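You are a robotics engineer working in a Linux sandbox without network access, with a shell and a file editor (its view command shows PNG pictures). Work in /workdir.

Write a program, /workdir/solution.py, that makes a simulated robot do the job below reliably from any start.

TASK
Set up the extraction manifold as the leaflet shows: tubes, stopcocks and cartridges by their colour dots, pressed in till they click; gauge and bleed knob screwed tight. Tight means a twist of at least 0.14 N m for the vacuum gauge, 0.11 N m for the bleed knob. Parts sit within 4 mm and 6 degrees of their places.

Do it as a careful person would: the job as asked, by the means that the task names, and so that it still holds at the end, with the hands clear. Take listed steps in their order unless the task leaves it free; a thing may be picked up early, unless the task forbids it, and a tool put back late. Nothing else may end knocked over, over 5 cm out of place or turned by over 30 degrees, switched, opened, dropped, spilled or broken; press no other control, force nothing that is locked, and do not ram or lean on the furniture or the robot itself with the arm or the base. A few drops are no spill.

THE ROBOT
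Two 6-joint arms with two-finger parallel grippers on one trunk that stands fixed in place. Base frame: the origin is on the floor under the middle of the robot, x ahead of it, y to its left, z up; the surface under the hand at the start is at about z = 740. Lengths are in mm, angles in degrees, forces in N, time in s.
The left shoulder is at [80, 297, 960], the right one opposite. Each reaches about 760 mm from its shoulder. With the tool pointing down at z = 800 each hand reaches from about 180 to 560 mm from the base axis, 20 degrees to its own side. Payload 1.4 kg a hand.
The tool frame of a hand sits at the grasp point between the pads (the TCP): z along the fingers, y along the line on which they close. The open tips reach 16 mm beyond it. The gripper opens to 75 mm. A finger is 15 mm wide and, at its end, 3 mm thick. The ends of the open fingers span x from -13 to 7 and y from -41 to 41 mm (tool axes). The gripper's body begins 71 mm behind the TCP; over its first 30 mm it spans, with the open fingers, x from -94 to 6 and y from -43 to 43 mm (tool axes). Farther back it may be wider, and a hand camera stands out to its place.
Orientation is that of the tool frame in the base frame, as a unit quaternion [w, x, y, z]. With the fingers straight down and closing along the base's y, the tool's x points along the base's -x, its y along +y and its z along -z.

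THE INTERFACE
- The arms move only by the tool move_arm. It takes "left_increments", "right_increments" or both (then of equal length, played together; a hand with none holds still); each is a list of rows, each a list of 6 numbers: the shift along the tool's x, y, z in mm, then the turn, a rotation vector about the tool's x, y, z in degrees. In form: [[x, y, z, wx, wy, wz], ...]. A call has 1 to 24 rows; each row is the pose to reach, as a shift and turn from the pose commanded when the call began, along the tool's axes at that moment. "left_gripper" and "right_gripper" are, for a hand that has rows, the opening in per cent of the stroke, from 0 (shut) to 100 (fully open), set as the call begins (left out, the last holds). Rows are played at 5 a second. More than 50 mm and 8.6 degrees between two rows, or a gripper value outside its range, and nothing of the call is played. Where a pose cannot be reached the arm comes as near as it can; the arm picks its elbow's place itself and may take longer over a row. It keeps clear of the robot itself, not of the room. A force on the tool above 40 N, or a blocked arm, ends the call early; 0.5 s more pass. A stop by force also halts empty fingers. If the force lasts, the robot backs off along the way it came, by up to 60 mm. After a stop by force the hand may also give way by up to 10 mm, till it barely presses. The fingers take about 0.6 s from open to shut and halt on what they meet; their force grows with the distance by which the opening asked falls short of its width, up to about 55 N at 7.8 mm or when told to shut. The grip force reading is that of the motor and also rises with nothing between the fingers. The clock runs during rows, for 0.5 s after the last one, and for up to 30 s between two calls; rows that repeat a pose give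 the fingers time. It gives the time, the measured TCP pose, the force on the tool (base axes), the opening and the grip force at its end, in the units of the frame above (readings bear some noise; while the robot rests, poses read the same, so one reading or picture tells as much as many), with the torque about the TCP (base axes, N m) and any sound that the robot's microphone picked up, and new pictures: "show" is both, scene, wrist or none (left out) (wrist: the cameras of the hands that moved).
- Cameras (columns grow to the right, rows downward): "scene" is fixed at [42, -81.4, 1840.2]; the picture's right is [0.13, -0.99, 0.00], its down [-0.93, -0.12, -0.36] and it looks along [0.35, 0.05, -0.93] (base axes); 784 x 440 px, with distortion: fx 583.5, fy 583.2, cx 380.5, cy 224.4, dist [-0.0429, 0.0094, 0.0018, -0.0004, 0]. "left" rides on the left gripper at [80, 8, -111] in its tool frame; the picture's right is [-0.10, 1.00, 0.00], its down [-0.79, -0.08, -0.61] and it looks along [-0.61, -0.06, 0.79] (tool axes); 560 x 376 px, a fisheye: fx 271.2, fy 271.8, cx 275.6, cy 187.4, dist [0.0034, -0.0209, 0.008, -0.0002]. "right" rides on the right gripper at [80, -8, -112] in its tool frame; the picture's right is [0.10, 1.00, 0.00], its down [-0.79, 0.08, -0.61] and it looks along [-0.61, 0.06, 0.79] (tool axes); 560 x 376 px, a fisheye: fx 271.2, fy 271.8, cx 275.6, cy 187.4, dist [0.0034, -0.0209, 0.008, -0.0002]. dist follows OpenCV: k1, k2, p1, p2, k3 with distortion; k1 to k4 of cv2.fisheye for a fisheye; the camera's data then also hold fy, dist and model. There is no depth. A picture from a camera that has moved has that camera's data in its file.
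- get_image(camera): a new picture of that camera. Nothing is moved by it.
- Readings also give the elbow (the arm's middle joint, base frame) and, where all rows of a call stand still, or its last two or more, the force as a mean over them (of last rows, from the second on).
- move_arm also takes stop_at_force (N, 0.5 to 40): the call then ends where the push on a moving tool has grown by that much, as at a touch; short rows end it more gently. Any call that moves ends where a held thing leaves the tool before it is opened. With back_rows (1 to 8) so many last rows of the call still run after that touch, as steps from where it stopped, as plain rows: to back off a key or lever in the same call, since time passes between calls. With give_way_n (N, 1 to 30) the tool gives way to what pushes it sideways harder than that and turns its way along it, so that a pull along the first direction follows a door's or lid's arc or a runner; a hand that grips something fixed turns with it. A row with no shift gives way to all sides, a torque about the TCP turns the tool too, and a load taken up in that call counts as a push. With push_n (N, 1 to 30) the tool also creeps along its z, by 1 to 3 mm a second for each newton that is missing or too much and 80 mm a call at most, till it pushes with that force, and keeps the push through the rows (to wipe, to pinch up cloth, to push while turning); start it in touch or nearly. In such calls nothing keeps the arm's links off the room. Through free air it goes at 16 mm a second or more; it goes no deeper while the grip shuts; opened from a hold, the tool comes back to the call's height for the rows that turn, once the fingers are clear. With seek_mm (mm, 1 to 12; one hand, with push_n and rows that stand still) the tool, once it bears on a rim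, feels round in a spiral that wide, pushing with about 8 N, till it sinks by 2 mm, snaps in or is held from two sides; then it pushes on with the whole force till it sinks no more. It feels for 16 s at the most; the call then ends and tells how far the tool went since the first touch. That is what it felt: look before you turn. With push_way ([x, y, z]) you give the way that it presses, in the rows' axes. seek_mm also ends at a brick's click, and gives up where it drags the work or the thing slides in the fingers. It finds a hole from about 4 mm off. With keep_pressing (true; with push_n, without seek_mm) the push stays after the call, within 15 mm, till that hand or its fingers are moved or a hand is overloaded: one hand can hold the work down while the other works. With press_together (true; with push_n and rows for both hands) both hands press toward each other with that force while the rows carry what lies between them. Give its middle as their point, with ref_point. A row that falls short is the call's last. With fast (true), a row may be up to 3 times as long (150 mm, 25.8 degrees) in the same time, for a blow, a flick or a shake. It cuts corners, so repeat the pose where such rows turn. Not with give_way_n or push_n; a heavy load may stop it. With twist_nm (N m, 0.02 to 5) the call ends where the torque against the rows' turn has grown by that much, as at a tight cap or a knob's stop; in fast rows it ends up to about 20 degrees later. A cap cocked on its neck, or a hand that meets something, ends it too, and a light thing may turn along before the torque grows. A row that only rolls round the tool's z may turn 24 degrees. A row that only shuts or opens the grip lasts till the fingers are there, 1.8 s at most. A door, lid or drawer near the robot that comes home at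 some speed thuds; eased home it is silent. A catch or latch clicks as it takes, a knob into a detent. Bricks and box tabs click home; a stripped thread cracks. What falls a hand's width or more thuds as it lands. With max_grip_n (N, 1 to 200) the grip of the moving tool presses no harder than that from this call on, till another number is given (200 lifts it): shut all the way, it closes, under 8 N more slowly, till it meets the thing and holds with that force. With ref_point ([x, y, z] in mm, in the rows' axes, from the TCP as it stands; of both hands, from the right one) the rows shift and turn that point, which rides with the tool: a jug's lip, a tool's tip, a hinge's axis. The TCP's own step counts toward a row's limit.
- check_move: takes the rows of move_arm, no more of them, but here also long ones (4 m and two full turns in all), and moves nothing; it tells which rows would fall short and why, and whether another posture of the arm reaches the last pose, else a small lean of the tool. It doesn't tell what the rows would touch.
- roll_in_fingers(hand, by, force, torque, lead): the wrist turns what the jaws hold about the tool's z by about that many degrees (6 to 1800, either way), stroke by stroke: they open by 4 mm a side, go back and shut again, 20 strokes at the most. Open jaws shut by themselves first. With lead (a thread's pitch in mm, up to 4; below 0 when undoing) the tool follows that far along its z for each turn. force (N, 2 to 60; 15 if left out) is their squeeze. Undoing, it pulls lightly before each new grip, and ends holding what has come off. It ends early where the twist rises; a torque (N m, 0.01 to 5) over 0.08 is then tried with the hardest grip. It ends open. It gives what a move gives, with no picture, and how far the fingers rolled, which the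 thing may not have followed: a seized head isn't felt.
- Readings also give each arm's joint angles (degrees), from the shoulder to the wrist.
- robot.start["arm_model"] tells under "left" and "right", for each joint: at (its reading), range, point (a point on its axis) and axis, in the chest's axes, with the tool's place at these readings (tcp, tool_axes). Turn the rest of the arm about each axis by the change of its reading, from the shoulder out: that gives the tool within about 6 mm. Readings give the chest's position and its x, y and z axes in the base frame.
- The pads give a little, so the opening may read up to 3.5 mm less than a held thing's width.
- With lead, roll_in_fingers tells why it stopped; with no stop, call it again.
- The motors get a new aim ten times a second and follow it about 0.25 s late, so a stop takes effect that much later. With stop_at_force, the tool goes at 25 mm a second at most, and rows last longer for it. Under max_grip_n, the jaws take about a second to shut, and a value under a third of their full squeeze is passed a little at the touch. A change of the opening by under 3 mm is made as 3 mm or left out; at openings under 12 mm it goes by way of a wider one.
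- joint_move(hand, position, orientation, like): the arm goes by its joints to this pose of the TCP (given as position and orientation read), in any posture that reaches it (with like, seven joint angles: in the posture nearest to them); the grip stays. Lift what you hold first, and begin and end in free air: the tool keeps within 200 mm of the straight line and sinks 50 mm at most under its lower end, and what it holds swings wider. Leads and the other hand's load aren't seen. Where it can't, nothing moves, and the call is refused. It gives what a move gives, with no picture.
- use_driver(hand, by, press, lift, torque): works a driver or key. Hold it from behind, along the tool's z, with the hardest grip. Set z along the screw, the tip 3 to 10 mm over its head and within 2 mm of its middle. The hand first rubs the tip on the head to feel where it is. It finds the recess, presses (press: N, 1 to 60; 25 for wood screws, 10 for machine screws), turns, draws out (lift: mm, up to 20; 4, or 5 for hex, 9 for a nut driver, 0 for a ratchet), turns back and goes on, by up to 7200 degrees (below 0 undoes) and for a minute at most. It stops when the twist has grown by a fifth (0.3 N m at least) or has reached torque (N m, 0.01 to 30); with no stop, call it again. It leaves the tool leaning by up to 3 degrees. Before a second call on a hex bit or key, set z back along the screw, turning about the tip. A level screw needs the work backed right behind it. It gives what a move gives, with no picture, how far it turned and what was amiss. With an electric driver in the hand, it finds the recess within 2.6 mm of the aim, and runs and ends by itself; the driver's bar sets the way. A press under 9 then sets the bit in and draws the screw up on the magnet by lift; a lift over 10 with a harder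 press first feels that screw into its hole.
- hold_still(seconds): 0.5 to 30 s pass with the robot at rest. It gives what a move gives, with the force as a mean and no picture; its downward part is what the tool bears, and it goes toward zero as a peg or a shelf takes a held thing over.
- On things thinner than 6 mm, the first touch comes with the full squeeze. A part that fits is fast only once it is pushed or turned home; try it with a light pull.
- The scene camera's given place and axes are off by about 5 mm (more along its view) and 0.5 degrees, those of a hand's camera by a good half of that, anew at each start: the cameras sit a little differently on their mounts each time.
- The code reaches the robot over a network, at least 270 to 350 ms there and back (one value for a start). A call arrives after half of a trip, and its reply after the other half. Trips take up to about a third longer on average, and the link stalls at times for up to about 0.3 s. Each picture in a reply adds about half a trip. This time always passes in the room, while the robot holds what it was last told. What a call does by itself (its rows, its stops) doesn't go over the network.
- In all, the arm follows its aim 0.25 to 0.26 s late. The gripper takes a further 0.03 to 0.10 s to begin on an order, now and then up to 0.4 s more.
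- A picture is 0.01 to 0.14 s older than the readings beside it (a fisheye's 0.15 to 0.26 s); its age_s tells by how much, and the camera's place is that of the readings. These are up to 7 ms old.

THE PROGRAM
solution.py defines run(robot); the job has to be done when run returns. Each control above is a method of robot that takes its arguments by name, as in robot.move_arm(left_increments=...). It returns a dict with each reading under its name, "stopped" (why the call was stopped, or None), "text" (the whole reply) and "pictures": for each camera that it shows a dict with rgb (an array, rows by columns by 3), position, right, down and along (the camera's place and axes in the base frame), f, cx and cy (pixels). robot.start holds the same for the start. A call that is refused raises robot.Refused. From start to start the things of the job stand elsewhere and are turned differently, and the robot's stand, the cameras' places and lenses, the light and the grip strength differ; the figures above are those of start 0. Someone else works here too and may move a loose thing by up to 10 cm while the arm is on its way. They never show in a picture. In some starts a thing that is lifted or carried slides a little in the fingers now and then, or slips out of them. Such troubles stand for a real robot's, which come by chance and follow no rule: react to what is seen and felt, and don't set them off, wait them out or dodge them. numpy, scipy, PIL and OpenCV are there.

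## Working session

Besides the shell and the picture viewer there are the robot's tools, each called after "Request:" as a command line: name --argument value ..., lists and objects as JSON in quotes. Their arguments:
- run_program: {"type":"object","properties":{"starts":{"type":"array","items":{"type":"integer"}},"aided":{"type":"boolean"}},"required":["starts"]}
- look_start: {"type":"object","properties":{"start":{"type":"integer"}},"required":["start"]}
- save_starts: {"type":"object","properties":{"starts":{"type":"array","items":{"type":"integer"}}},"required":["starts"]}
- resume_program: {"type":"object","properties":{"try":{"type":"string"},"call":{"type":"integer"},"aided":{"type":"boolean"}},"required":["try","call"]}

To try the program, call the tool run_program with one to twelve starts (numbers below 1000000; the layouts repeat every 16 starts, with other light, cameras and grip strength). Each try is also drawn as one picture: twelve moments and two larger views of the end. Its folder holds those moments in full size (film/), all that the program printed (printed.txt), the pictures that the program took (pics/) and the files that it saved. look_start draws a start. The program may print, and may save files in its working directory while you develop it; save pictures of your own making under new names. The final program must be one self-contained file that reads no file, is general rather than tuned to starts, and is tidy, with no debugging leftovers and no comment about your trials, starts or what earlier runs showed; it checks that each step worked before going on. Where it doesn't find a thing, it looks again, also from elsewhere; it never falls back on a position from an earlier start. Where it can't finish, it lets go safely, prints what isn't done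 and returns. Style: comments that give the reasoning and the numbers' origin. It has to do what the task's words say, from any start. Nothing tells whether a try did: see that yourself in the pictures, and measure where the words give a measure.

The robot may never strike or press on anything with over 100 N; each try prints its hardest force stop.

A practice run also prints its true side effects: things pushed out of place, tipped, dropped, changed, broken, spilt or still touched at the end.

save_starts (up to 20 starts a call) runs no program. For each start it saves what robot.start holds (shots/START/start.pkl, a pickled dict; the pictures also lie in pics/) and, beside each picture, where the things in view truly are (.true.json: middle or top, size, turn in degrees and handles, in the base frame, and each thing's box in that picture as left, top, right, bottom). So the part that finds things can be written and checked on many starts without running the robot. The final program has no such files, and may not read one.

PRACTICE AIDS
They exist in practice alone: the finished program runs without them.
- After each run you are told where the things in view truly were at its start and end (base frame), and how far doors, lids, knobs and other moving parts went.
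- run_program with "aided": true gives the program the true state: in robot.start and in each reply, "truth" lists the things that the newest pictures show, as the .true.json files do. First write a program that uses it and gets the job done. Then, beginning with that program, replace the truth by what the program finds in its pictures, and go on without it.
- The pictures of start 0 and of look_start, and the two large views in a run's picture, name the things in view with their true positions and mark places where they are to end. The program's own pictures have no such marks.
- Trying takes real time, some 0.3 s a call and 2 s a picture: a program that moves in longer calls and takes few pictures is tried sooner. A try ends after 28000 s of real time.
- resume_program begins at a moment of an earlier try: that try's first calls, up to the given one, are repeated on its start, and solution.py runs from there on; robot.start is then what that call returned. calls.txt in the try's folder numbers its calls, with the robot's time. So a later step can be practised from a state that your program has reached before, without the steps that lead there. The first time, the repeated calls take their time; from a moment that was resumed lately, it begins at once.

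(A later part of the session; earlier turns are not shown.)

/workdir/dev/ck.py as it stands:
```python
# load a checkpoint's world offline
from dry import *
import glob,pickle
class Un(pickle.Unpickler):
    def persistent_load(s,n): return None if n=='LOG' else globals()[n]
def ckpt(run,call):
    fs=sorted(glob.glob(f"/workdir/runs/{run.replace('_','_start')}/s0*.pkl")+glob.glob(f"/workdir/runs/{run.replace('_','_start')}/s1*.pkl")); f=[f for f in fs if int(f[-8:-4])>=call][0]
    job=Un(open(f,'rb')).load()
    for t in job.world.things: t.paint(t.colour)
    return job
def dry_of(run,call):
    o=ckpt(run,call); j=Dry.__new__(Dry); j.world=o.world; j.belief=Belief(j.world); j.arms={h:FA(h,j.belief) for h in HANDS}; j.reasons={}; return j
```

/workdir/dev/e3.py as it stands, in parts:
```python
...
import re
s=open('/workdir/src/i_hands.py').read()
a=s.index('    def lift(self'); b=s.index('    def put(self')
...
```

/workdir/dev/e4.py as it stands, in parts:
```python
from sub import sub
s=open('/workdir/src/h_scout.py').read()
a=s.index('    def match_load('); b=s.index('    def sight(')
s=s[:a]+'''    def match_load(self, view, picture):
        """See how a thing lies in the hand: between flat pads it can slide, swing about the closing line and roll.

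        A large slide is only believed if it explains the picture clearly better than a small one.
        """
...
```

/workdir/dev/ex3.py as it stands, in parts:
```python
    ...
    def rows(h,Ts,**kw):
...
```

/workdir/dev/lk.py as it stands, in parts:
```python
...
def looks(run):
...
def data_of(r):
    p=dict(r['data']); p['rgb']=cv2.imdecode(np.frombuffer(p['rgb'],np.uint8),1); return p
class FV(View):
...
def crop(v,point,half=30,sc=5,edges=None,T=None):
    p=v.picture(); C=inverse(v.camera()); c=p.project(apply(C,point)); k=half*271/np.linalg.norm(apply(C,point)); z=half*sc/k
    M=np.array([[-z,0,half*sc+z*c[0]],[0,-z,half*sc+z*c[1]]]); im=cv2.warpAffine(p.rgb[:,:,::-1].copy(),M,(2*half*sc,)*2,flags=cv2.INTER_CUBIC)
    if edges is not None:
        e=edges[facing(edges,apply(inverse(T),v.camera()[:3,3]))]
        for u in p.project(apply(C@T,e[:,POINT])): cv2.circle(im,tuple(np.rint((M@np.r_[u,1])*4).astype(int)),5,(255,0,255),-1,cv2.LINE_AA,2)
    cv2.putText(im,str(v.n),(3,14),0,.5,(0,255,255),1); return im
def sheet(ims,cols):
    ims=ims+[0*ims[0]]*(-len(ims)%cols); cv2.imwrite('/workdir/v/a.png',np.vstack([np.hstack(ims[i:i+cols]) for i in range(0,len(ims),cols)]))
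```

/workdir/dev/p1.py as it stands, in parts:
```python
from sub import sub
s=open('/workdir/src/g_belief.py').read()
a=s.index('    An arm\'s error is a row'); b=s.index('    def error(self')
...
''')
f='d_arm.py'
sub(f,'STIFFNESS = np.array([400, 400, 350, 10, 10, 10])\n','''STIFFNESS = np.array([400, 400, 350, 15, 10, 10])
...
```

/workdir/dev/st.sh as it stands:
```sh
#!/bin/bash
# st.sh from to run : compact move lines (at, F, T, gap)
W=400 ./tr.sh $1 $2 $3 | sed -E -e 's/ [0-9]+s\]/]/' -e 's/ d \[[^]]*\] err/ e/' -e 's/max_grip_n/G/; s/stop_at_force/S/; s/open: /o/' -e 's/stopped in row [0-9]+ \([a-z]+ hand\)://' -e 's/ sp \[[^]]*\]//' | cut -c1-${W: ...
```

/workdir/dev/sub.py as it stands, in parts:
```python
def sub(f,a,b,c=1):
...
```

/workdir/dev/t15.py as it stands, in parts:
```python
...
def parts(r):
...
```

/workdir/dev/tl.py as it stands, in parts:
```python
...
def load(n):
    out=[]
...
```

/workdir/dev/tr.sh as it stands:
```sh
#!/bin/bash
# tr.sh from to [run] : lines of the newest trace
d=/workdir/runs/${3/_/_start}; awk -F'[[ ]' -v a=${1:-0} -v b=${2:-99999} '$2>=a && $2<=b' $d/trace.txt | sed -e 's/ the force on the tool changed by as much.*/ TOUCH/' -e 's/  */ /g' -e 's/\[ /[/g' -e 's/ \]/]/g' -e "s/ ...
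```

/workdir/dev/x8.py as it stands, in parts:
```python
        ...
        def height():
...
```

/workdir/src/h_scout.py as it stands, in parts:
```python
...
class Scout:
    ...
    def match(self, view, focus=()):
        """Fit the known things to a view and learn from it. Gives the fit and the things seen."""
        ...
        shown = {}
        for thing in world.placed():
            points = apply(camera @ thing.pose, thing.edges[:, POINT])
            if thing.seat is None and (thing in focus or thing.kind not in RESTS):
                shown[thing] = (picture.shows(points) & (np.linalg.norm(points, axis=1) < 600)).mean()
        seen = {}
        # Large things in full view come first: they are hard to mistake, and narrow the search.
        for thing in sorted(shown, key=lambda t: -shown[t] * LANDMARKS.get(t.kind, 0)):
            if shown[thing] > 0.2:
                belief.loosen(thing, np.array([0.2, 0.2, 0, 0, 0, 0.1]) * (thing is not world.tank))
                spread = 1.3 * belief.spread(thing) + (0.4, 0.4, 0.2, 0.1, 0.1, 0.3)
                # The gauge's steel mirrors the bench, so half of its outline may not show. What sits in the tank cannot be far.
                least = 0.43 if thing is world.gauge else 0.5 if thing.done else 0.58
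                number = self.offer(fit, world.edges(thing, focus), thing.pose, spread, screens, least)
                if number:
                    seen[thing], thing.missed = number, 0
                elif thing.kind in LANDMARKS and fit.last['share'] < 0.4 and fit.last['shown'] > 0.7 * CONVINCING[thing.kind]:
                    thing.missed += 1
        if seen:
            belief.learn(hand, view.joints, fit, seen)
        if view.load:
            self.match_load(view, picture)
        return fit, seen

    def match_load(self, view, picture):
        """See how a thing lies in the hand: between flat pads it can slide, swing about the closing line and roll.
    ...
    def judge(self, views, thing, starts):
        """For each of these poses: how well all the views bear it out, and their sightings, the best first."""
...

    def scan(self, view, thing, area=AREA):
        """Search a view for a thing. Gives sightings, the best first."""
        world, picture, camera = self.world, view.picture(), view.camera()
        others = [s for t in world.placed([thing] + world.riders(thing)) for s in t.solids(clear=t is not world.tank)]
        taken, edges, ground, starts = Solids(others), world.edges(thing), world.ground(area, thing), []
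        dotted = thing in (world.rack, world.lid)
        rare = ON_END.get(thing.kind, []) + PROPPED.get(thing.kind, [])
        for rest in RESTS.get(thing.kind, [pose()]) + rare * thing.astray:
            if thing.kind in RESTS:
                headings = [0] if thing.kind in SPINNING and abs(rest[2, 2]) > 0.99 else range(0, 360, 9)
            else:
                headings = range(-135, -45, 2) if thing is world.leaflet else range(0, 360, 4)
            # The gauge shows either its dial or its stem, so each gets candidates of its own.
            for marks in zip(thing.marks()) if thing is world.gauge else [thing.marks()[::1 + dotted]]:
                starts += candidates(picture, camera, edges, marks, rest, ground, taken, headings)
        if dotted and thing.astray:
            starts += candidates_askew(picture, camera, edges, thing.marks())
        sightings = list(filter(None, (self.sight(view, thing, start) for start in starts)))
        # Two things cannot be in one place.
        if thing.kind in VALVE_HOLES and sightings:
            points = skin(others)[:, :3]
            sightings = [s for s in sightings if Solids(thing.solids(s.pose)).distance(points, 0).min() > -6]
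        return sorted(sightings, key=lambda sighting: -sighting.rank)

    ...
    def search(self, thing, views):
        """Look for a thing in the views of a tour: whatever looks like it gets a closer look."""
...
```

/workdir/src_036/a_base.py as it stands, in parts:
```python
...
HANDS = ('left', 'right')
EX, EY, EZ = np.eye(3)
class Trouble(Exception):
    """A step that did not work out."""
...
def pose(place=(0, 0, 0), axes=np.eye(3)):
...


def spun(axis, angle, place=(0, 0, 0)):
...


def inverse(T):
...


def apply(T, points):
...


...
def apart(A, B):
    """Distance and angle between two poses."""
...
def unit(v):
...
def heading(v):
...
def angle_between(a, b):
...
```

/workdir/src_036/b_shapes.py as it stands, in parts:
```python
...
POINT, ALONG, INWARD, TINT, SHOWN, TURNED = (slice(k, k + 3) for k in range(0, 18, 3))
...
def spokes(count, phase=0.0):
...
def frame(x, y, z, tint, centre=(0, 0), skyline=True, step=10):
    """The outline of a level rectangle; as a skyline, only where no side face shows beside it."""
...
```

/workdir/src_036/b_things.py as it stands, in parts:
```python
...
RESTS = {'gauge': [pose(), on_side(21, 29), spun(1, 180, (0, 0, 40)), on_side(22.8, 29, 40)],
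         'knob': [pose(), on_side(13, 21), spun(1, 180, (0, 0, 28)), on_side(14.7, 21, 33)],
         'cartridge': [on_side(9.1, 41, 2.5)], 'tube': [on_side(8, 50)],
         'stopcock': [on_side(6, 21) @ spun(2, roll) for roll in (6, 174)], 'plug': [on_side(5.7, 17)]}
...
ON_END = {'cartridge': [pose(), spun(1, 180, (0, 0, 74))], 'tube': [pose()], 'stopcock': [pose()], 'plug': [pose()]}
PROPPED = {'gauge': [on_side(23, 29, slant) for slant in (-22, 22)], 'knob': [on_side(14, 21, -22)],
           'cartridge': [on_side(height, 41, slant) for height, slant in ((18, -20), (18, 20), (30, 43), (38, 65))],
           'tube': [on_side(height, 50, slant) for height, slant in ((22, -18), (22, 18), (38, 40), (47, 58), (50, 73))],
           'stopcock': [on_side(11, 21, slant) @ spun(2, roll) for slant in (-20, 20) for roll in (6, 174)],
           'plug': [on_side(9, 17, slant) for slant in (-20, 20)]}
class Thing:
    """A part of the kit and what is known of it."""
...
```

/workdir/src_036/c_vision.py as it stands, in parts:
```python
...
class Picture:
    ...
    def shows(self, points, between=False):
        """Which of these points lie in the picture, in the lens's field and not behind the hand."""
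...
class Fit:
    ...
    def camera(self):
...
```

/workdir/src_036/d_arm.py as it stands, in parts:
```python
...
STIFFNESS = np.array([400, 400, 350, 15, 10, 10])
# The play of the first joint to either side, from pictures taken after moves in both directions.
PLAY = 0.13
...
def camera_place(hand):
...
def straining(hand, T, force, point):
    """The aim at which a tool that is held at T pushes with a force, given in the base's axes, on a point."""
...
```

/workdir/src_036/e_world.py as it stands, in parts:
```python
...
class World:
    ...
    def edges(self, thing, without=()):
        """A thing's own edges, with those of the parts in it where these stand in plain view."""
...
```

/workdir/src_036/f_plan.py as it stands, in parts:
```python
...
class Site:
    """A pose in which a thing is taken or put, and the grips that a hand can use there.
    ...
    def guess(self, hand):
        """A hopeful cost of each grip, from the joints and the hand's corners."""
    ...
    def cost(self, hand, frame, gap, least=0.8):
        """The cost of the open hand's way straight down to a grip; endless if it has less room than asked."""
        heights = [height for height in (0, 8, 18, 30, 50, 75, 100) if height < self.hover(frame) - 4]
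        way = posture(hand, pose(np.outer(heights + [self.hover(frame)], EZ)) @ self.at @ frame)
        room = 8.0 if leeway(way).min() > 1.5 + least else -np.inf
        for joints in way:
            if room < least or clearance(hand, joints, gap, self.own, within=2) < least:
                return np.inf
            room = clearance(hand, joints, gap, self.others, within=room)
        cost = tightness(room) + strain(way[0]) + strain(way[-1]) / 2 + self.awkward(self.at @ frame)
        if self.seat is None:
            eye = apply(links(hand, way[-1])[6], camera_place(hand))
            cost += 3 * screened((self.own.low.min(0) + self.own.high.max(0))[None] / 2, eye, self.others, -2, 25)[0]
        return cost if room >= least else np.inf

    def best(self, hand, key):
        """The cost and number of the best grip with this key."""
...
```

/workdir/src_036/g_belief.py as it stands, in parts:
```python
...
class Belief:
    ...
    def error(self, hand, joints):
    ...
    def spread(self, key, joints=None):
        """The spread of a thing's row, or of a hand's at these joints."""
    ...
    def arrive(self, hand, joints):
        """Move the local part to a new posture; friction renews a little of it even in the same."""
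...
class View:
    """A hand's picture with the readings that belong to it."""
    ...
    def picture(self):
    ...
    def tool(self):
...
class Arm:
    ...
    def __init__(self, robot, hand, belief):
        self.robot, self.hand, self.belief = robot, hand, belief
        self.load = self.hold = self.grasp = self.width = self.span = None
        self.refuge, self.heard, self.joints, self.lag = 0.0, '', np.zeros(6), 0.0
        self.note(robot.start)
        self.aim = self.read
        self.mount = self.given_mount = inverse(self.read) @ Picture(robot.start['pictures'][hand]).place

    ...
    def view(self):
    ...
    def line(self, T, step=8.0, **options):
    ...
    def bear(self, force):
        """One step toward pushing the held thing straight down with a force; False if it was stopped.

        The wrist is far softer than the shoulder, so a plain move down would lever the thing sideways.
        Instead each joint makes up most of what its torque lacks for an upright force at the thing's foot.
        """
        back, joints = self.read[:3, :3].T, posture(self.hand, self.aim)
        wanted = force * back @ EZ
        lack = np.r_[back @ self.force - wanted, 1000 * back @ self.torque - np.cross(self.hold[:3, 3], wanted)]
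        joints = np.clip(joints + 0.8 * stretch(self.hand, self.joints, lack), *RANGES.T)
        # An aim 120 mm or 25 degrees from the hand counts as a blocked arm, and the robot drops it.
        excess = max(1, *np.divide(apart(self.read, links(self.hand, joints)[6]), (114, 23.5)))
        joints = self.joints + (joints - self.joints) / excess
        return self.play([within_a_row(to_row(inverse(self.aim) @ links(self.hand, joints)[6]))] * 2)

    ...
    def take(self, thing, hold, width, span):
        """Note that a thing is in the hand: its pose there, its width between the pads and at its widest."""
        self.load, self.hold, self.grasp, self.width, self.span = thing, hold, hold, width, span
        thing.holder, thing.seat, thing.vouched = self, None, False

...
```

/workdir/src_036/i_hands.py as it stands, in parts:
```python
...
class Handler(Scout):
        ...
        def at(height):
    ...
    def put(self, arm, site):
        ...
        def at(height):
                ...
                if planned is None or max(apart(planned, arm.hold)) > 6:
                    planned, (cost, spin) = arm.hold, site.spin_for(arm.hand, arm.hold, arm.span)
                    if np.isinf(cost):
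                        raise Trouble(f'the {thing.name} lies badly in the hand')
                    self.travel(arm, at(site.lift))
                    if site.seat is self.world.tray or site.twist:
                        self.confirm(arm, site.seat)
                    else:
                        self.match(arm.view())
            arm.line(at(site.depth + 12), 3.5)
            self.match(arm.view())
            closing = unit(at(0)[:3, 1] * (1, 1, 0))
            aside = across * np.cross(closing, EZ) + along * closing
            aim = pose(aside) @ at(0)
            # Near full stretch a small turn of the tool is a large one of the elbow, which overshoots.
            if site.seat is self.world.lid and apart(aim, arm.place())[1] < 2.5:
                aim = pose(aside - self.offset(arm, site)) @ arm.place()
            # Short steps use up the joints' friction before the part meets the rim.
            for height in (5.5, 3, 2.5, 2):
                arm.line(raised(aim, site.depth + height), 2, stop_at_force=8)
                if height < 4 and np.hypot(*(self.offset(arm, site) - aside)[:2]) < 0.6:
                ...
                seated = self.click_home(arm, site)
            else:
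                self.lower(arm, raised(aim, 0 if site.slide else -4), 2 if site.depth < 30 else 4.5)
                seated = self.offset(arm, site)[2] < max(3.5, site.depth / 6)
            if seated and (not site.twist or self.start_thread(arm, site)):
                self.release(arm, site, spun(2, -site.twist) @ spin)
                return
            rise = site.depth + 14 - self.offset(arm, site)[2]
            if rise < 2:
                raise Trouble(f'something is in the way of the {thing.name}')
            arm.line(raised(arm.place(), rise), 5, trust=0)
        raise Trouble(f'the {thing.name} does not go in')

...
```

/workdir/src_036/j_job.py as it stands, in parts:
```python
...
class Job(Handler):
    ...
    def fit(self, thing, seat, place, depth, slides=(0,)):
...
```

View /workdir/v/a.png

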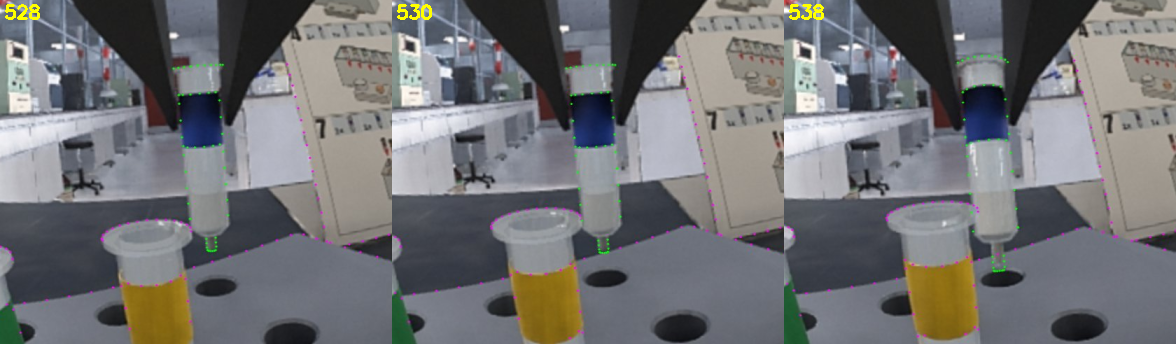

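```bash
cd /workdir/dev; grep -n '\] \* \|) \* (\?[a-z.]*\(astray\|done\|vouched\)' ../src/*.py | grep -v "np\.\|spread" | cut -c1-170; cat > e5.py <<'E'
from sub import sub
sub('h_scout.py','''        rare = ON_END.get(thing.kind, []) + PROPPED.get(thing.kind, [])
        for rest in RESTS.get(thing.kind, [pose()]) + rare * thing.astray:''','''        rare = ON_END.get(thing.kind, []) + PROPPED.get(thing.kind, []) if thing.astray else []
        for rest in RESTS.get(thing.kind, [pose()]) + rare:''')
sub('h_scout.py','''            if shown[thing] > 0.2:
''','''            if shown[thing] > 0.2 or thing in focus and thing.done:
''')
sub('h_scout.py','''            self.match_load(view, picture)
''','''            view.arm.doubts = 0 if self.match_load(view, picture) else view.arm.doubts + 1
''')
sub('g_belief.py','''        self.load = self.hold = self.grasp = self.width = self.span = None
''','''        self.load = self.hold = self.grasp = self.width = self.span = self.doubts = None
''')
sub('g_belief.py','''self.width, self.span = thing, hold, hold, width, span''','''self.width, self.span, self.doubts = thing, hold, hold, width, span, 0''')
sub('i_hands.py','''                    else:
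                        self.match(arm.view())
            arm.line(at(site.depth + 12), 3.5)
            self.match(arm.view())
''','''                    else:
                        self.match(arm.view(), [site.seat])
            arm.line(at(site.depth + 12), 3.5)
            self.match(arm.view(), [site.seat])
            # One try has failed by now, and the foot of a long part that no picture explains can be anywhere.
            if arm.doubts > 2 and thing.kind in ('tube', 'cartridge'):
                raise Trouble(f'the {thing.name} has shifted in the hand')
''')
sub('i_hands.py','''            if rise < 2:
''','''            if rise < 2 and not seated:
''')
E
python e5.py; cat > t120.py <<'E'
from lk import *
np.set_printoptions(precision=1,suppress=True)
for run,ck_,ns in (('036_136',578,(584,594,596,614)),('036_120',576,(582,590,592)),('034_104',635,range(636,655))):
    j=ckpt(run,ck_); L=looks(run)
    for n in ns:
        if n not in L: continue
        r=L[n]; a=j.arms[r['hand']]; a.gap=r['gap']; v=View(a,data_of(r)); j.belief.arrive(a.hand,v.joints)
        v.read=r['before']@inverse(j.belief.error(a.hand,v.joints)) if n==ns[0] or 'first' not in dir() else v.read
        b=v.tool(); fit,seen=j.match(v,[j.world.lid]); foot=r['hold'] if r['load'] else pose()
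        print(run,n,(v.tool()@foot-b@foot)[:3,3],j.belief.spread(a.hand,v.joints),[(t.name,fit.items[k-1]['count'],round(fit.items[k-1]['share'],2)) for t,k in seen.items()],fit.items and 0, getattr(fit,'last',{}).get('share'),getattr(fit,'last',{}).get('shown'))
E
OMP_NUM_THREADS=1 python t120.py
```

```text
../src/b_things.py:147:        edges, self.opaque, self.clear = SHAPES[self.kind](*[colour] * (self.kind in TRAY_ROWS))
../src/c_vision.py:47:        return whole[..., 1] * self.size[0] + whole[..., 0]
../src/c_vision.py:78:        across = along[:, ::-1] * [-1, 1]
../src/c_vision.py:91:            at = (pixels + side * across[:, ::-1] * [-1, 1])[:, None] + across[:, None] * steps[:, None]
../src/c_vision.py:122:    probes = points[:, None] + unit(eye - points)[:, None] * steps[..., None]
../src/c_vision.py:313:            ends = depths[:, None] * [a, c]
../src/f_plan.py:362:    for size in [(1, 3), (3, 1)] * 40:
../src/f_plan.py:373:                able &= unit(rays) @ unit(frame_[:3, 0] * (1, 1, 0)) > 0.95
../src/f_plan.py:431:            gaps = [gap] if b != 1 or opening is None else [opening] + [gap] * bool(share * length < 60)
../src/f_plan.py:448:    for nodes, margin, growth, extra in [(high + low, 22, 0.12, 0)] * bool(low) + [(high, 22, 0.12, 0), (high, 12, 0.12, 1), (high, 5, 0.02, 2)]:
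../src/g_belief.py:13:        [(0, 0.6)] * 3 + [(0, 0.08)] * 3
../src/g_belief.py:19:        + [(0, 4), (0, 4), (-2.2, 4), (0, 0.2), (-0.97, 0.45), (0, 0.1)] + ([(0, 0.7)] * 3 + [(0, 0.11)] * 3) * 7)
../src/g_belief.py:25:        sizes = [len(self.CAUSES)] * 2 + [6] * len(world.things)
../src/g_belief.py:89:                self.world.put(thing, nudged(thing.pose, self.mean[self.slots[thing]] * (1, 1, 1, 1, 1, not thing.is_round())))
../src/g_belief.py:106:            finger = (FINGER + (0, self.gap / 2, 0))[(FINGER[:, 0] > 7) | (not front)] * (1, side, 1)
../src/g_belief.py:136:        return spun(2, -SIDE[self.hand] * lag, shoulder(self.hand)) @ pose(-shoulder(self.hand))
../src/g_belief.py:156:        fit = Fit(picture, pose(), self.given_mount, [0] * 6)
../src/g_belief.py:191:            rows = [last] * (wait and not first)
../src/g_belief.py:226:            self.follow([self.place()] * int(apart(self.aim, self.read)[1] / 8 + 1), 0)
../src/g_belief.py:241:        return self.play([within_a_row(to_row(inverse(self.aim) @ links(self.hand, joints)[6]))] * 2)
../src/h_scout.py:69:        for thing in sorted(shown, key=lambda t: -shown[t] * LANDMARKS.get(t.kind, 0)):
../src/h_scout.py:102:            fit, pads, local = Fit(picture, view.tool(), arm.mount, [0] * 6), spun(1, square + swing, pivot), inverse(spun(1, square, pivot)) @ gras
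../src/h_scout.py:112:        world, fit = self.world, Fit(view.picture(), view.tool(), view.arm.mount, [0.1] * 3 + [0.01] * 3)
../src/h_scout.py:285:        top = site.own.high.max(0) * EZ + site.at[:3, 3] * (1, 1, 0)
../src/i_hands.py:77:            closing = unit(at(0)[:3, 1] * (1, 1, 0))
../src/i_hands.py:201:        self.world.put(site.thing, pose((arm.place() - start)[:3, 3] * (1, 1, 0)) @ site.thing.pose)
../src/j_job.py:49:        twists, length = [0.0] * 3, round(360 * (last - first) / pitch)
036_136 584 [-0.5 -0.1  0.5] [0.8 1.  1.5 0.2 0.1 0.1] [('lid', 103, 0.72)] 0 0.5454545454545454 22
036_136 594 [0.6 0.2 0.3] [0.4 0.9 1.1 0.2 0.1 0.1] [('lid', 26, 0.84)] 0 0.8387096774193549 31
036_136 596 [1.3 0.5 0.9] [0.4 1.  1.  0.2 0.1 0.1] [('lid', 26, 0.84)] 0 0.8387096774193549 31
036_136 614 [1.6 0.7 1. ] [0.4 1.  1.  0.2 0.1 0.1] [('lid', 28, 0.68)] 0 0.6829268292682927 41
036_120 582 [-0.2  0.   0. ] [0.5 0.9 1.4 0.2 0.1 0.1] [('lid', 105, 0.83), ('tray', 130, 0.63)] 0 0.47619047619047616 21
036_120 590 [ 0. -0. -0.] [0.8 1.1 1.1 0.2 0.1 0.1] [] [] 0.0 0
036_120 592 [ 0.3  0.4 -0.2] [0.4 1.  1.  0.2 0.1 0.1] [('lid', 25, 0.81)] 0 0.8064516129032258 31
034_104 641 [-0.2 -0.2 -0.2] [0.6 0.9 1.4 0.2 0.1 0.1] [('lid', 107, 0.76), ('tray', 141, 0.62)] 0 0.4090909090909091 22
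034_104 651 [-1.3 -0.6 -0.7] [0.4 0.9 1.  0.2 0.1 0.1] [('lid', 18, 0.58)] 0 0.5806451612903226 31
034_104 653 [-0.5 -0.3 -0. ] [0.4 1.  1.  0.2 0.1 0.1] [('lid', 20, 0.65)] 0 0.6451612903225806 31
```

```bash
cd /workdir/dev; cat > t121.py <<'E'
from lk import *
np.set_printoptions(precision=1,suppress=True)
for run,ck_ in (('036_136',578),('036_120',576),('036_131',624),('036_102',662),('036_121',576)):
    j=ckpt(run,ck_); w=j.world; t=[p for p in w.parts['cartridge'] if p.colour=='purple'][0]
    a=Site(w,t,t.seat,inverse(t.seat.pose)@t.pose,t.depth); b=Site(w,t,w.lid,pose((54,0,62)),8); rows=[]
    for h in HANDS:
        g=a.guess(h).min(1)+b.guess(h).min(1)
        for key in np.argsort(g)[:12]:
            if np.isfinite(g[key]):
                ca=a.best(h,key)[0]; cb,n=b.best(h,key)
                if np.isfinite(ca+cb):
                    f=b.table.frame[n]; T=b.at@f; d,an=apart(T,straining(h,T,-20*EZ,inverse(f)[:3,3]))
                    lid=apply(inverse(T)@w.lid.pose,w.lid.edges[::8,POINT])
                    rows.append((round(ca+cb,1),round(cb,1),h,b.table.lean[n],b.table.height[n],'F %.1f'%(20*min(114/d,23.5/an)),'see %.2f'%(lid[:,0]<64).mean()))
    print(run); [print('  ',*r) for h in HANDS for r in [r for r in sorted(rows) if r[2]==h][:3]]
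E
OMP_NUM_THREADS=1 python t121.py
```

```text
036_136
   11.8 6.0 left 70.0 70.0 F 22.8 see 0.00
   14.2 8.6 left 65.0 58.0 F 23.6 see 0.16
   16.5 5.9 left 70.0 58.0 F 22.3 see 0.08
   13.3 5.6 right 65.0 58.0 F 25.3 see 0.24
   13.5 5.8 right 70.0 70.0 F 24.7 see 0.00
   13.9 5.5 right 60.0 70.0 F 27.5 see 0.08
036_120
   11.8 6.0 left 70.0 70.0 F 22.8 see 0.00
   13.2 7.6 left 65.0 58.0 F 23.6 see 0.16
   17.1 6.9 left 65.0 45.0 F 23.5 see 0.22
   13.4 5.7 right 65.0 58.0 F 25.3 see 0.24
   13.5 5.8 right 70.0 70.0 F 24.7 see 0.00
   13.9 5.5 right 60.0 70.0 F 27.6 see 0.08
036_131
   7.5 3.5 left 60.0 45.0 F 26.0 see 0.24
   7.9 4.1 left 55.0 45.0 F 28.1 see 0.30
   10.6 5.0 left 60.0 45.0 F 25.6 see 0.24
036_102
   7.4 3.9 left 60.0 45.0 F 25.6 see 0.24
   10.0 5.1 left 60.0 45.0 F 25.2 see 0.24
   11.0 5.6 left 60.0 58.0 F 25.3 see 0.19
   10.5 5.3 right 55.0 58.0 F 28.8 see 0.46
   10.5 5.3 right 55.0 70.0 F 29.7 see 0.30
   10.8 4.6 right 50.0 45.0 F 31.3 see 0.59
036_121
   7.8 3.4 left 60.0 45.0 F 25.9 see 0.24
   8.5 4.3 left 55.0 45.0 F 28.0 see 0.30
   10.7 4.9 left 60.0 45.0 F 25.5 see 0.24
   7.7 3.0 right 50.0 45.0 F 31.7 see 0.59
   10.5 4.5 right 50.0 45.0 F 31.0 see 0.59
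   10.6 5.0 right 50.0 58.0 F 31.0 see 0.51
```

```bash
cd /workdir/dev; cat > t122.py <<'E'
# offsets after a press on the lid: with and without snap
import glob,re,sys,collections,numpy as np
np.set_printoptions(precision=1,suppress=True)
ok=collections.defaultdict(list)
for f in sorted(sum([glob.glob(f'/workdir/runs/{r}*/trace.txt') for r in sys.argv[1:]],[])):
    kind=None
    for l in open(f):
        m=re.search(r'>> put (?:\w+ )?(\w+)@(\w+)',l)
        if m: kind=m.group(1) if m.group(2)=='lid' else None; top=0; snap=False; two=0
        if not kind: continue
        m=re.search(r'\] [lr] (\d+) d .* F \[\s*(\S+)\s+(\S+)\s+(\S+?)\s*\]',l)
        if m: top=max(top,float(m.group(4))); snap|='snap' in l; two=two+1 if m.group(1)=='2' and 'stop_at' not in l else 0
        m=re.search(r'offset \[(.*)\]',l)
        if m and two>1:
            o=np.array(m.group(1).split(),float); two=0
            if snap: ok[kind].append((np.hypot(*o[:2]),o[2]))
            elif '136' not in f: print(f.split('/')[3],l.split()[0],kind,o,top)
            top=0
        if '>> release' in l: kind=None
for k,v in ok.items(): print(k,len(v),np.percentile(v,[0,5,50,90,97,100],axis=0).T)
E
python t122.py 026 027 034 036
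```

```text
026_start49 [549 stopcock [-11.1  11.7  -4.7] 23.6
026_start49 [576 stopcock [-8.1  3.3 -6.8] 35.5
026_start49 [588 stopcock [-1.3 -3.4 -1.4] 11.8
026_start51 [611 stopcock [-3.1  0.3  0.5] 17.4
026_start52 [646 stopcock [  8.8 -10.2  12. ] 26.2
026_start61 [728 cartridge [ 0.7 -2.1  9.1] 28.7
026_start62 [501 stopcock [ 8.6 -4.3 13.5] 26.4
027_start66 [477 stopcock [ 4.2 -3.7  7.3] 14.4
027_start67 [591 stopcock [3.7 3.7 5.8] 14.5
027_start67 [632 stopcock [ 1.6 -4.2  4.9] 12.5
027_start67 [673 stopcock [ 0.6 -3.7  5.6] 13.1
027_start67 [686 stopcock [ 13.6 -11.3  18.6] 12.5
027_start67 [696 stopcock [ 1.8 -0.9  5.7] 11.5
027_start67 [736 stopcock [ 9.  -5.1 13. ] 12.6
027_start67 [748 stopcock [-0.8  0.1  6.3] 11.3
027_start67 [758 stopcock [ 1.1 -1.1  6.9] 14.2
027_start70 [513 stopcock [ 1.9 -0.3  7.1] 14.3
034_start101 [623 plug [ 2.2 -7.   6.6] 12.0
034_start101 [635 plug [ 0.4 -2.9  6.8] 12.4
034_start101 [649 plug [  5.8 -10.2  13. ] 12.5
036_start107 [770 cartridge [ 3.4 -2.1  9.7] 25.4
036_start116 [513 stopcock [ 4.3 -2.6 10.9] 12.5
036_start116 [525 stopcock [ 2.6 -0.8  7.7] 11.1
036_start116 [535 stopcock [ 2.5 -2.8  7.3] 14.1
036_start116 [662 stopcock [ 0.7 -1.4  7.1] 10.1
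036_start126 [785 stopcock [-3.2  1.5  5.6] 13.0
plug 45 [[ 0.2  0.4  1.5  3.1  4.2  4.5]
 [-2.3 -1.9 -0.7  0.5  1.   1.5]]
stopcock 222 [[ 0.1  0.5  1.4  2.9  4.2  6.1]
 [-3.9 -2.4 -0.6  0.5  1.   2.4]]
cartridge 209 [[ 0.1  0.4  1.5  3.1  5.3  9.1]
 [-3.1 -1.7  0.   1.4  2.6  4.6]]
```

```bash
cd /workdir/dev; cat > e6.py <<'E'
from sub import sub
sub('f_plan.py','''        return cost if room >= least else np.inf
''','''        elif self.seat.kind == 'lid':
            # A hand that leans far has the lid beyond its picture's border, and its wrist is too soft to press with 30 N.
            T = self.at @ frame
            shown = (apply(inverse(T) @ self.seat.pose, self.seat.edges[::8, POINT])[:, 0] < camera_place(hand)[0] - 20).mean()
            softness = max(np.divide(apart(T, straining(hand, T, -30 * EZ, inverse(frame)[:3, 3])), OVERREACH))
            cost += 10 * max(0, 0.25 - shown) + 12 * max(0, softness - 1)
        return cost if room >= least else np.inf
''')
sub('d_arm.py','''# The play of the first joint''','''# An aim 120 mm or 25 degrees from the hand counts as a blocked arm, and the robot drops it.
OVERREACH = 114, 23.5
# The play of the first joint''')
sub('g_belief.py','''        # An aim 120 mm or 25 degrees from the hand counts as a blocked arm, and the robot drops it.
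''','')
sub('g_belief.py','(114, 23.5)','OVERREACH')
E
python e6.py; OMP_NUM_THREADS=1 python t121.py | head -7; W=170 ./st.sh 520 625 036_96 | grep -E "look|>>|TROUBLE|G:|found|snap"
```

```text
036_136
   17.8 12.0 left 70.0 70.0 F 22.8 see 0.00
   18.1 12.4 left 65.0 58.0 F 23.6 see 0.16
   20.6 11.0 left 65.0 45.0 F 23.5 see 0.24
   15.1 6.7 right 60.0 70.0 F 28.7 see 0.30
   15.3 7.6 right 65.0 58.0 F 28.1 see 0.46
   15.7 8.1 right 70.0 70.0 F 30.0 see 0.19
[521] >> seize yellow stopcock@tray[-105. -48. 22.] left lean25 tilt0 h29
[526] look l d [-0.5 0.2 -0.1 -0. -0. 0.] lid:114/82 tank:37/84 tray:186/90
[529] l 1 e [-0. -0.7 0.] 0.3 at [347.8 286.6 796.7] F [-0.2 -0.4 -0.3] T [-2 0 3] gap 10.6 {G: 200, o0.0}
[530] >> put yellow stopcock@lid[-54. 0. 35.]
[532] TROUBLE the yellow stopcock slipped out
[532] >> relocate yellow stopcock
[532] >> inspect yellow stopcock [526.1 292.2] missed 0
[534] look l d [-0.1 -0.2 -0.2 -0. -0. 0.] tray:90/69 leaflet:40/89
[537] look l d [0.4 0.2 -0. 0. -0.1 -0.2] tray:94/72 leaflet:41/93
[537] found yellow stopcock in 537 41 0.79 [550.6 262.2 746.] [-0.9 0.5 0.] -120.2
[537] look l d [-0.1 -0.1 -0.2 -0. -0. 0.] tray:88/67 leaflet:40/89 yellow_stopcock:38/76
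[537] look l d [0.2 0.1 -0. 0. -0. -0.1] tray:95/73 leaflet:41/93 yellow_stopcock:36/69
[539] look l d [-0.3 -0.4 0.2 0. 0.1 -0.] tray:104/83 leaflet:38/95 yellow_stopcock:44/85
[541] look l d [0.1 0.4 -0.2 0. 0. -0.] tray:79/78 leaflet:37/95 yellow_stopcock:39/75
[543] l 1 e [0.2 0.8 -0.7] 0.4 at [529.1 269.9 758.1] F [3. 0. -0.4] T [-3 0 -1] gap 21.1 {G: 25, o0.0}
[550] >> relocate yellow stopcock
[550] >> inspect yellow stopcock [295.8 -43.] missed 0
[552] look l d [0.5 0.1 0.4 0. 0. 0.] tank:29/71 tray:53/98 lid:35/92 stand:20/100 leaflet:15/100
[557] look r d [-0.7 -0. -0.1 0. -0. -0.] tray:160/89 rack:54/69 tank:35/70 lid:94/80 leaflet:13/81
[557] found yellow stopcock in 557 45 0.83 [298. -71.3 746.] [-0.1 1. -0.] -177.1
[557] look l d [0. -0.1 -0.2 0. 0. -0.] tank:28/70 tray:53/98 lid:35/95 stand:20/100 leaflet:15/100 yellow_stopcock:40/71
[557] look r d [0. -0. 0.1 0. 0. -0.] tray:162/90 rack:55/71 tank:35/62 lid:96/82 leaflet:13/76 yellow_stopcock:44/81
[557] >> seize yellow stopcock@bench[298.5 -70.8 745.7] right lean55 tilt0 h31
[559] look r d [0.4 0.4 0.3 -0.1 -0. 0.] rack:49/64 tank:25/81 tray:47/98 yellow_stopcock:38/76
[561] look r d [0.1 0.1 0.2 -0. 0. -0.] tank:22/73 rack:30/91 tray:34/97 yellow_stopcock:36/75
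[563] r 1 e [2.2 0.5 3.2] 0.8 at [297.5 -30.3 761.9] F [-0.7 -0.9 0.5] T [2 0 -1] gap 0.0 {G: 200, o0.0}
[564] TROUBLE the fingers missed the yellow stopcock
[566] >> relocate yellow stopcock
[566] >> inspect yellow stopcock [293.4 -44.2] missed 0
[573] look l d [0.1 0.4 -0.1 -0. -0. -0.] tank:29/71 rack:33/51 tray:54/98 lid:34/92 stand:25/100 leaflet:15/100
[573] found yellow stopcock in 573 46 0.85 [323.7 -97. 746.] [-0.1 1. 0.] -174.2
[573] look l d [0.1 0.2 0.1 0. -0. -0.] tank:30/73 rack:33/51 tray:54/98 lid:34/92 stand:25/100 leaflet:15/100 yellow_stopcock:43/80
[573] >> seize yellow stopcock@bench[323.7 -97.1 746.] left lean-50 tilt0 h31
[575] look l d [0.3 -1. -0.7 -0.1 0.1 -0.1] lid:109/94 tank:29/71 stand:47/98 yellow_stopcock:28/65
[577] look l d [-0.2 -0. 0.2 0. -0. 0.] lid:85/81 tank:32/80 stand:18/100
[577] >> relocate yellow stopcock
[578] >> inspect yellow stopcock [317.2 -70.7] missed 0
[581] look l d [0.3 0.2 -0. 0. -0. -0.] tank:30/65 rack:44/56 lid:43/86 tray:19/100 leaflet:11/100
[581] found yellow stopcock in 581 48 0.86 [323.6 -97.4 746.] [-0.1 1. 0.] -173.6
[581] look l d [0.1 0. -0. 0. -0. -0.] tank:30/65 rack:44/56 lid:43/86 tray:19/100 leaflet:11/100 yellow_stopcock:41/73
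[581] TROUBLE the yellow stopcock was not seen where it had been
[581] >> seize yellow stopcock@bench[323.6 -97.4 745.9] left lean-50 tilt0 h31
[584] look l d [-0.2 -0.2 -0.4 -0. 0. 0.] lid:103/90 tank:30/73 stand:46/100 yellow_stopcock:29/69
[586] look l d [0.4 0. 0.3 0. 0. -0.] lid:85/81 tank:34/83 stand:17/100 yellow_stopcock:23/66
[588] l 1 e [0.7 0.1 -1.] 0.1 at [318.3 -56.5 756.9] F [-0.2 0.8 1.1] T [-2 2 -1] gap 11.0 {G: 200, o0.0}
[589] >> put yellow stopcock@tray[-105. -48. 22.]
[593] look l d [-0.5 0.6 0.6 -0. -0.1 0.1] tray:197/78 leaflet:32/97 HELD [-0.9 -0.2 0.1 -0.1 0.3 1.1] 14 0.78
[595] look l d [0. -0.2 -0.1 0.1 0. 0.] tray:187/77 leaflet:31/97 HELD [-0.8 -0.2 0.1 -0. 0.1 1.2] 13 0.72
[598] >> release off [-0.2 -1.3 0.3] tilt 0.7
[601] >> relocate yellow stopcock
[604] look l d [0.2 0.6 0. 0. -0.1 -0.1] lid:198/74 tray:244/81 leaflet:25/76
[609] >> seize yellow stopcock@tray[-105. -48. 22.] left lean-20 tilt0 h29
[615] look l d [-1.2 0.2 -0.1 0. -0.1 -0.] tray:186/89 rack:30/75 leaflet:18/95
[618] l 1 e [0.6 0.2 2.2] 0.2 at [353.2 286.5 799.4] F [3.1 0.9 5.7] T [5 -59 -5] gap 11.0 {G: 200, o0.0}
[619] >> put yellow stopcock@lid[-54. 0. 35.]
[625] look l d [-0.9 1. -0.3 0. -0.1 0.1] tray:270/91 lid:208/87 stand:36/100 leaflet:45/100 HELD [-0.5 -0.5 0. 0. 0. -1.9] 8 0.53
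```

```bash
cd /workdir/dev; W=170 ./st.sh 614 645 036_96 | grep -v offset | cut -c1-140; cat > t123.py <<'E'
from lk import *
np.set_printoptions(precision=1,suppress=True)
L=looks('036_96'); j=dry_of('036_96',500); t=Thing('stopcock','yellow'); ims=[]
for n in (595,604,615,625,627):
    r=L[n]; v=FV(j,r); T=r['tool']@r['hold'] if r['load'] else L[615]['things']['yellow stopcock'][0]
    print(n,heading((inverse(r['things']['tray'][0])@T)[:,0]))
    ims.append(crop(v,apply(T,(0,0,20)),24,6,t.edges,T))
sheet(ims,5)
E
python t123.py
```

```text
[614] l 19 e [0.7 1.5 0.9] 0.2 at [353.6 287.9 828.1] F [-0.6 0.5 1.4] T [1 -2 -3] gap 21.1 {o21.0}
[615] look l d [-1.2 0.2 -0.1 0. -0.1 -0.] tray:186/89 rack:30/75 leaflet:18/95
[616] l 3 e [-0.4 -0.3 -0.2] 0.1 at [352.2 285.9 815.] F [0.2 0.5 1.] T [1 4 -3] gap 21.1 
[617] l 5 e [0.1 0.1 2.3] 0.3 at [352.7 286.3 799.5] F [-1.3 -0.6 4.1] T [0 -37 -4] gap 21.1 {S: 6}
[618] l 1 e [0.6 0.2 2.2] 0.2 at [353.2 286.5 799.4] F [3.1 0.9 5.7] T [5 -59 -5] gap 11.0 {G: 200, o0.0}
[619] l 4 e [-0.1 -0.3 -3.9] 0.3 at [353.1 286.1 825.5] F [-0.2 0.3 -0.9] T [-1 7 2] gap 10.8 
[619] >> put yellow stopcock@lid[-54. 0. 35.]
[620] l 6 e [-0.4 -1.3 -1.2] 0.4 at [352.7 364.8 839.3] F [0.7 0. -0.1] T [1 0 1] gap 10.8 
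[621] l 20 e [-1.1 -1.2 -0.1] 0.4 at [521.9 335.9 840.4] F [-0.5 0.6 0.1] T [1 -1 5] gap 10.8 
[622] l 7 e [-0.2 2. -0.9] 0.3 at [525.6 214.6 816.4] F [-2.6 1.4 1.] T [-3 -1 5] gap 10.8 
[623] l 17 e [0.5 -1.1 0.3] 0.3 at [522.9 29. 960.1] F [-0.8 1.6 -1.2] T [-4 2 3] gap 10.8 
[624] l 6 e [-0.1 0.7 -0.8] 0.3 at [472. -34.8 945.5] F [0. -0.4 -0.2] T [-1 0 -2] gap 10.8 
[625] look l d [-0.9 1. -0.3 0. -0.1 0.1] tray:270/91 lid:208/87 stand:36/100 leaflet:45/100 HELD [-0.5 -0.5 0. 0. 0. -1.9] 8 0.53
[626] l 3 e [-0.2 -0.5 -0.5] 0.3 at [470.5 -36.3 934.7] F [1.4 -2. 0.9] T [-2 2 -4] gap 10.8 
[627] look l d [0.6 -0.6 0.6 0.1 0. -0.] lid:199/86 tray:272/92 stand:32/100 leaflet:42/100 HELD [-0.5 -0.1 -0.1 0. -0.1 -0.9] 11 0.52
[628] l 3 e [-0.2 0.9 -0.5] 0.1 at [470.4 -34.8 928.4] F [1.3 -1.8 0.5] T [-3 0 1] gap 10.8 {S: 8}
[629] l 2 e [-0.1 -0.8 1.] 0.2 at [470.5 -36.6 927.4] F [-2.3 2.5 -1.5] T [0 2 -1] gap 10.8 {S: 8}
[630] l 1 e [-0.3 0.4 -1.] 0.2 at [470.3 -35.4 924.9] F [2.3 -3.6 0.1] T [2 3 -1] gap 10.8 {S: 8}
[631] l 4 e [0.2 -0.7 2.1] 0.2 at [470.9 -36.3 921.5] F [-0.4 0. 0.1] T [-1 4 1] gap 10.8 
[632] l 2 e [6.3 0.3 7.4] 2.2 at [466.5 -38.3 915.3] F [-1.3 1.5 3.9] T [6 -2 -1] gap 10.8 
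[633] l 2 e [17. -1. 15.] 5.4 at [466. -36.6 913.8] F [1.6 -1.6 11.9] T [-3 -3 -1] gap 10.8 
[634] l 2 e [15.5 4.2 16.6] 5.2 at [466.7 -37.6 913.8] F [0.3 0.3 10.5] T [3 -2 1] gap 10.8 
[635] l 2 e [20.5 4.6 22.5] 7.4 at [465.9 -37.2 912.8] F [0.9 1.3 14.9] T [9 -3 0] gap 10.8 
[636] l 2 e [23.7 2.2 25.6] 8.5 at [465.6 -36.6 911.8] F [1.1 -0.2 19.5] T [0 -1 -1] gap 10.8 
[637] l 2 e [25.3 4.9 27.3] 9.2 at [465.6 -36.8 910.4] F [-1.2 1. 18.3] T [8 -14 1] gap 10.8 heard: snap
[638] l 2 e [33.9 3.9 32.3] 12.0 at [463.8 -35.7 907.8] F [0.4 -0.2 23.5] T [13 -11 -2] gap 10.8 
[639] l 2 e [18.7 -0.6 20.4] 6.5 at [467.3 -35.1 912.] F [-1.5 0.9 13.2] T [-15 -6 -2] gap 10.8 
[640] l 2 e [7.5 -6. 7.] 2.8 at [469.1 -33.9 914.7] F [1.5 -1.8 5.2] T [-23 9 -2] gap 10.8 
[641] l 2 e [-0.9 -1.9 -0.6] 1.1 at [470.9 -35.6 916.2] F [-1.3 0. -1.7] T [-17 7 -6] gap 10.8 
[641] >> release off [-0.1 -0.1 -0.2] tilt 1.1
[642] l 1 e [-0.6 -0.9 -0.] 0.6 at [470.1 -36.8 916.1] F [0.7 -1.3 0.7] T [-5 -6 -3] gap 10.8 
[643] l 1 e [0.4 -1.5 1.4] 0.5 at [471.2 -37.1 917.6] F [-1. 2.6 -1.] T [-3 -1 -1] gap 27.8 {o28.0}
[644] l 4 e [0.4 1. 0.6] 0.0 at [471.7 -36.2 948.2] F [-2.2 1.3 -0.8] T [-2 -1 1] gap 27.8 
[644] CHECKPOINT fit_on_lid red stopcock
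[644] >> seize red stopcock@tray[21. -48. 22.] left lean20 tilt0 h29
[645] l 23 e [0.3 0.2 -0.4] 0.3 at [385.2 143.5 913.4] F [1.2 -0.2 0.4] T [1 -2 -1] gap 27.8 
595 -179.6154474446766
604 165.1475964209062
615 165.13340758121413
625 -1.0514980261804765
627 2.3859053669620818
```

View /workdir/v/a.png

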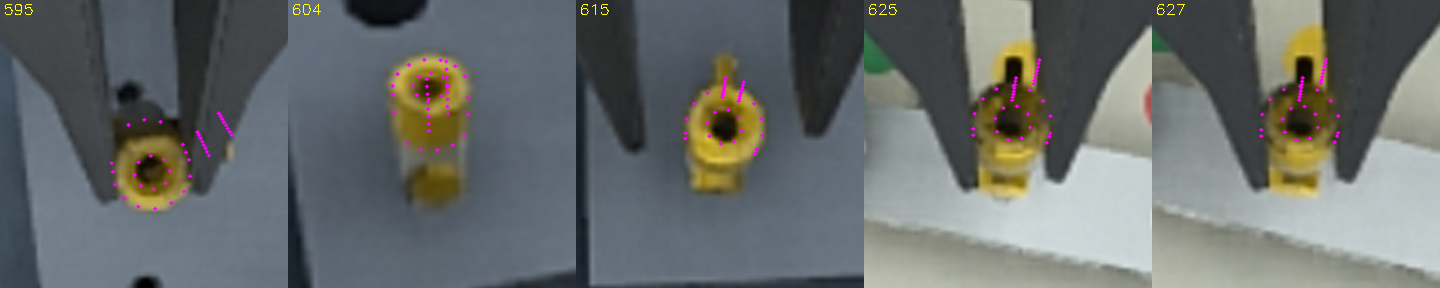

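```bash
cd /workdir/dev; cat > t124.py <<'E'
# lever angle from single views of stopcocks in the tray (true angle 0)
from lk import *
import random; random.seed(1)
out=[]
for run in sys.argv[2:]:
    L=looks(run); j=ckpt(run,300); w=j.world; by={t.name:t for t in w.things}
    for n,r in L.items():
        if 'data' not in r or r['load'] or 'tray' not in r['things']: continue
        for t in w.things: t.pose=None; t.holder=None; t.astray=False
        for name,(T,seat,d) in r['things'].items():
            if name in by: by[name].pose=T; by[name].seat=by.get(seat)
        v=FV(j,r)
        for t in w.parts['stopcock']:
            if t.pose is None or t.seat is not w.tray: continue
            eye=apply(inverse(t.pose),v.camera()[:3,3])-(0,0,30); d=np.linalg.norm(eye); c=apply(inverse(v.camera())@t.pose,[(0,0,30)])
            if d>300 or not v.picture().shows(c).all() or unit(c)[0,2]<.8: continue
            starts=t.pose@spun(2,np.arange(0,360,10)+3); V=j.judge([v],t,starts); ranks=np.array([x for x,_ in V])
            a=heading((np.exp(ranks/2)-1)@spokes(36))+3
            hs=np.array([(inverse(t.pose)@row[0].pose)[:3,0] if row else (0,0,0) for _,row in V]); b=heading((np.exp(ranks/2)-1)@hs)
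            out.append((d,angle_between(eye,EZ),abs((heading(eye)+90+180)%360-180),a,b,ranks.max(),np.median(ranks)))
pickle.dump(out,open(sys.argv[1],'wb'))
E
(OMP_NUM_THREADS=1 timeout 500 python t124.py la1.pkl 036_96 036_102 036_116 034_111 034_103 & OMP_NUM_THREADS=1 timeout 500 python t124.py la2.pkl 036_121 034_97 034_101 034_109 036_122; wait); python - <<'E'
import pickle,numpy as np
np.set_printoptions(precision=1,suppress=True)
a=np.array(pickle.load(open('/workdir/dev/la1.pkl','rb'))+pickle.load(open('/workdir/dev/la2.pkl','rb')))
for s0,s1 in ((0,30),(30,50),(50,70),(70,100)):
    for a0,a1 in ((0,40),(40,80),(80,130),(130,181)):
        x=a[(a[:,1]>=s0)&(a[:,1]<s1)&(a[:,2]>=a0)&(a[:,2]<a1)]
        if len(x): print('steep',s0,'az',a0,len(x),'grid',np.percentile(abs(x[:,3]),[50,90]),'fit',np.percentile(abs(x[:,4]),[50,90]),'contrast',np.median(x[:,5]-x[:,6]).round(1))
E
```

```text
steep 0 az 130 1 grid [13.8 13.8] fit [9.6 9.6] contrast 4.9
steep 30 az 0 62 grid [ 8.4 20.8] fit [0.7 2.9] contrast 15.4
steep 30 az 40 9 grid [17.1 95. ] fit [ 4.8 95.2] contrast 8.4
steep 30 az 80 12 grid [11.5 28.1] fit [10.5 30.8] contrast 12.0
steep 30 az 130 5 grid [19.  40.8] fit [24.7 41.4] contrast 7.5
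steep 50 az 0 48 grid [ 6.7 18.5] fit [1.1 3.8] contrast 14.3
steep 50 az 40 50 grid [ 8.8 29. ] fit [ 4.3 28.6] contrast 12.0
steep 50 az 80 10 grid [10.7 12.4] fit [10.9 13.1] contrast 13.8
steep 70 az 0 1 grid [16.8 16.8] fit [4.5 4.5] contrast 12.9
steep 70 az 40 8 grid [ 4.6 87.5] fit [ 4.2 84.6] contrast 10.1
```

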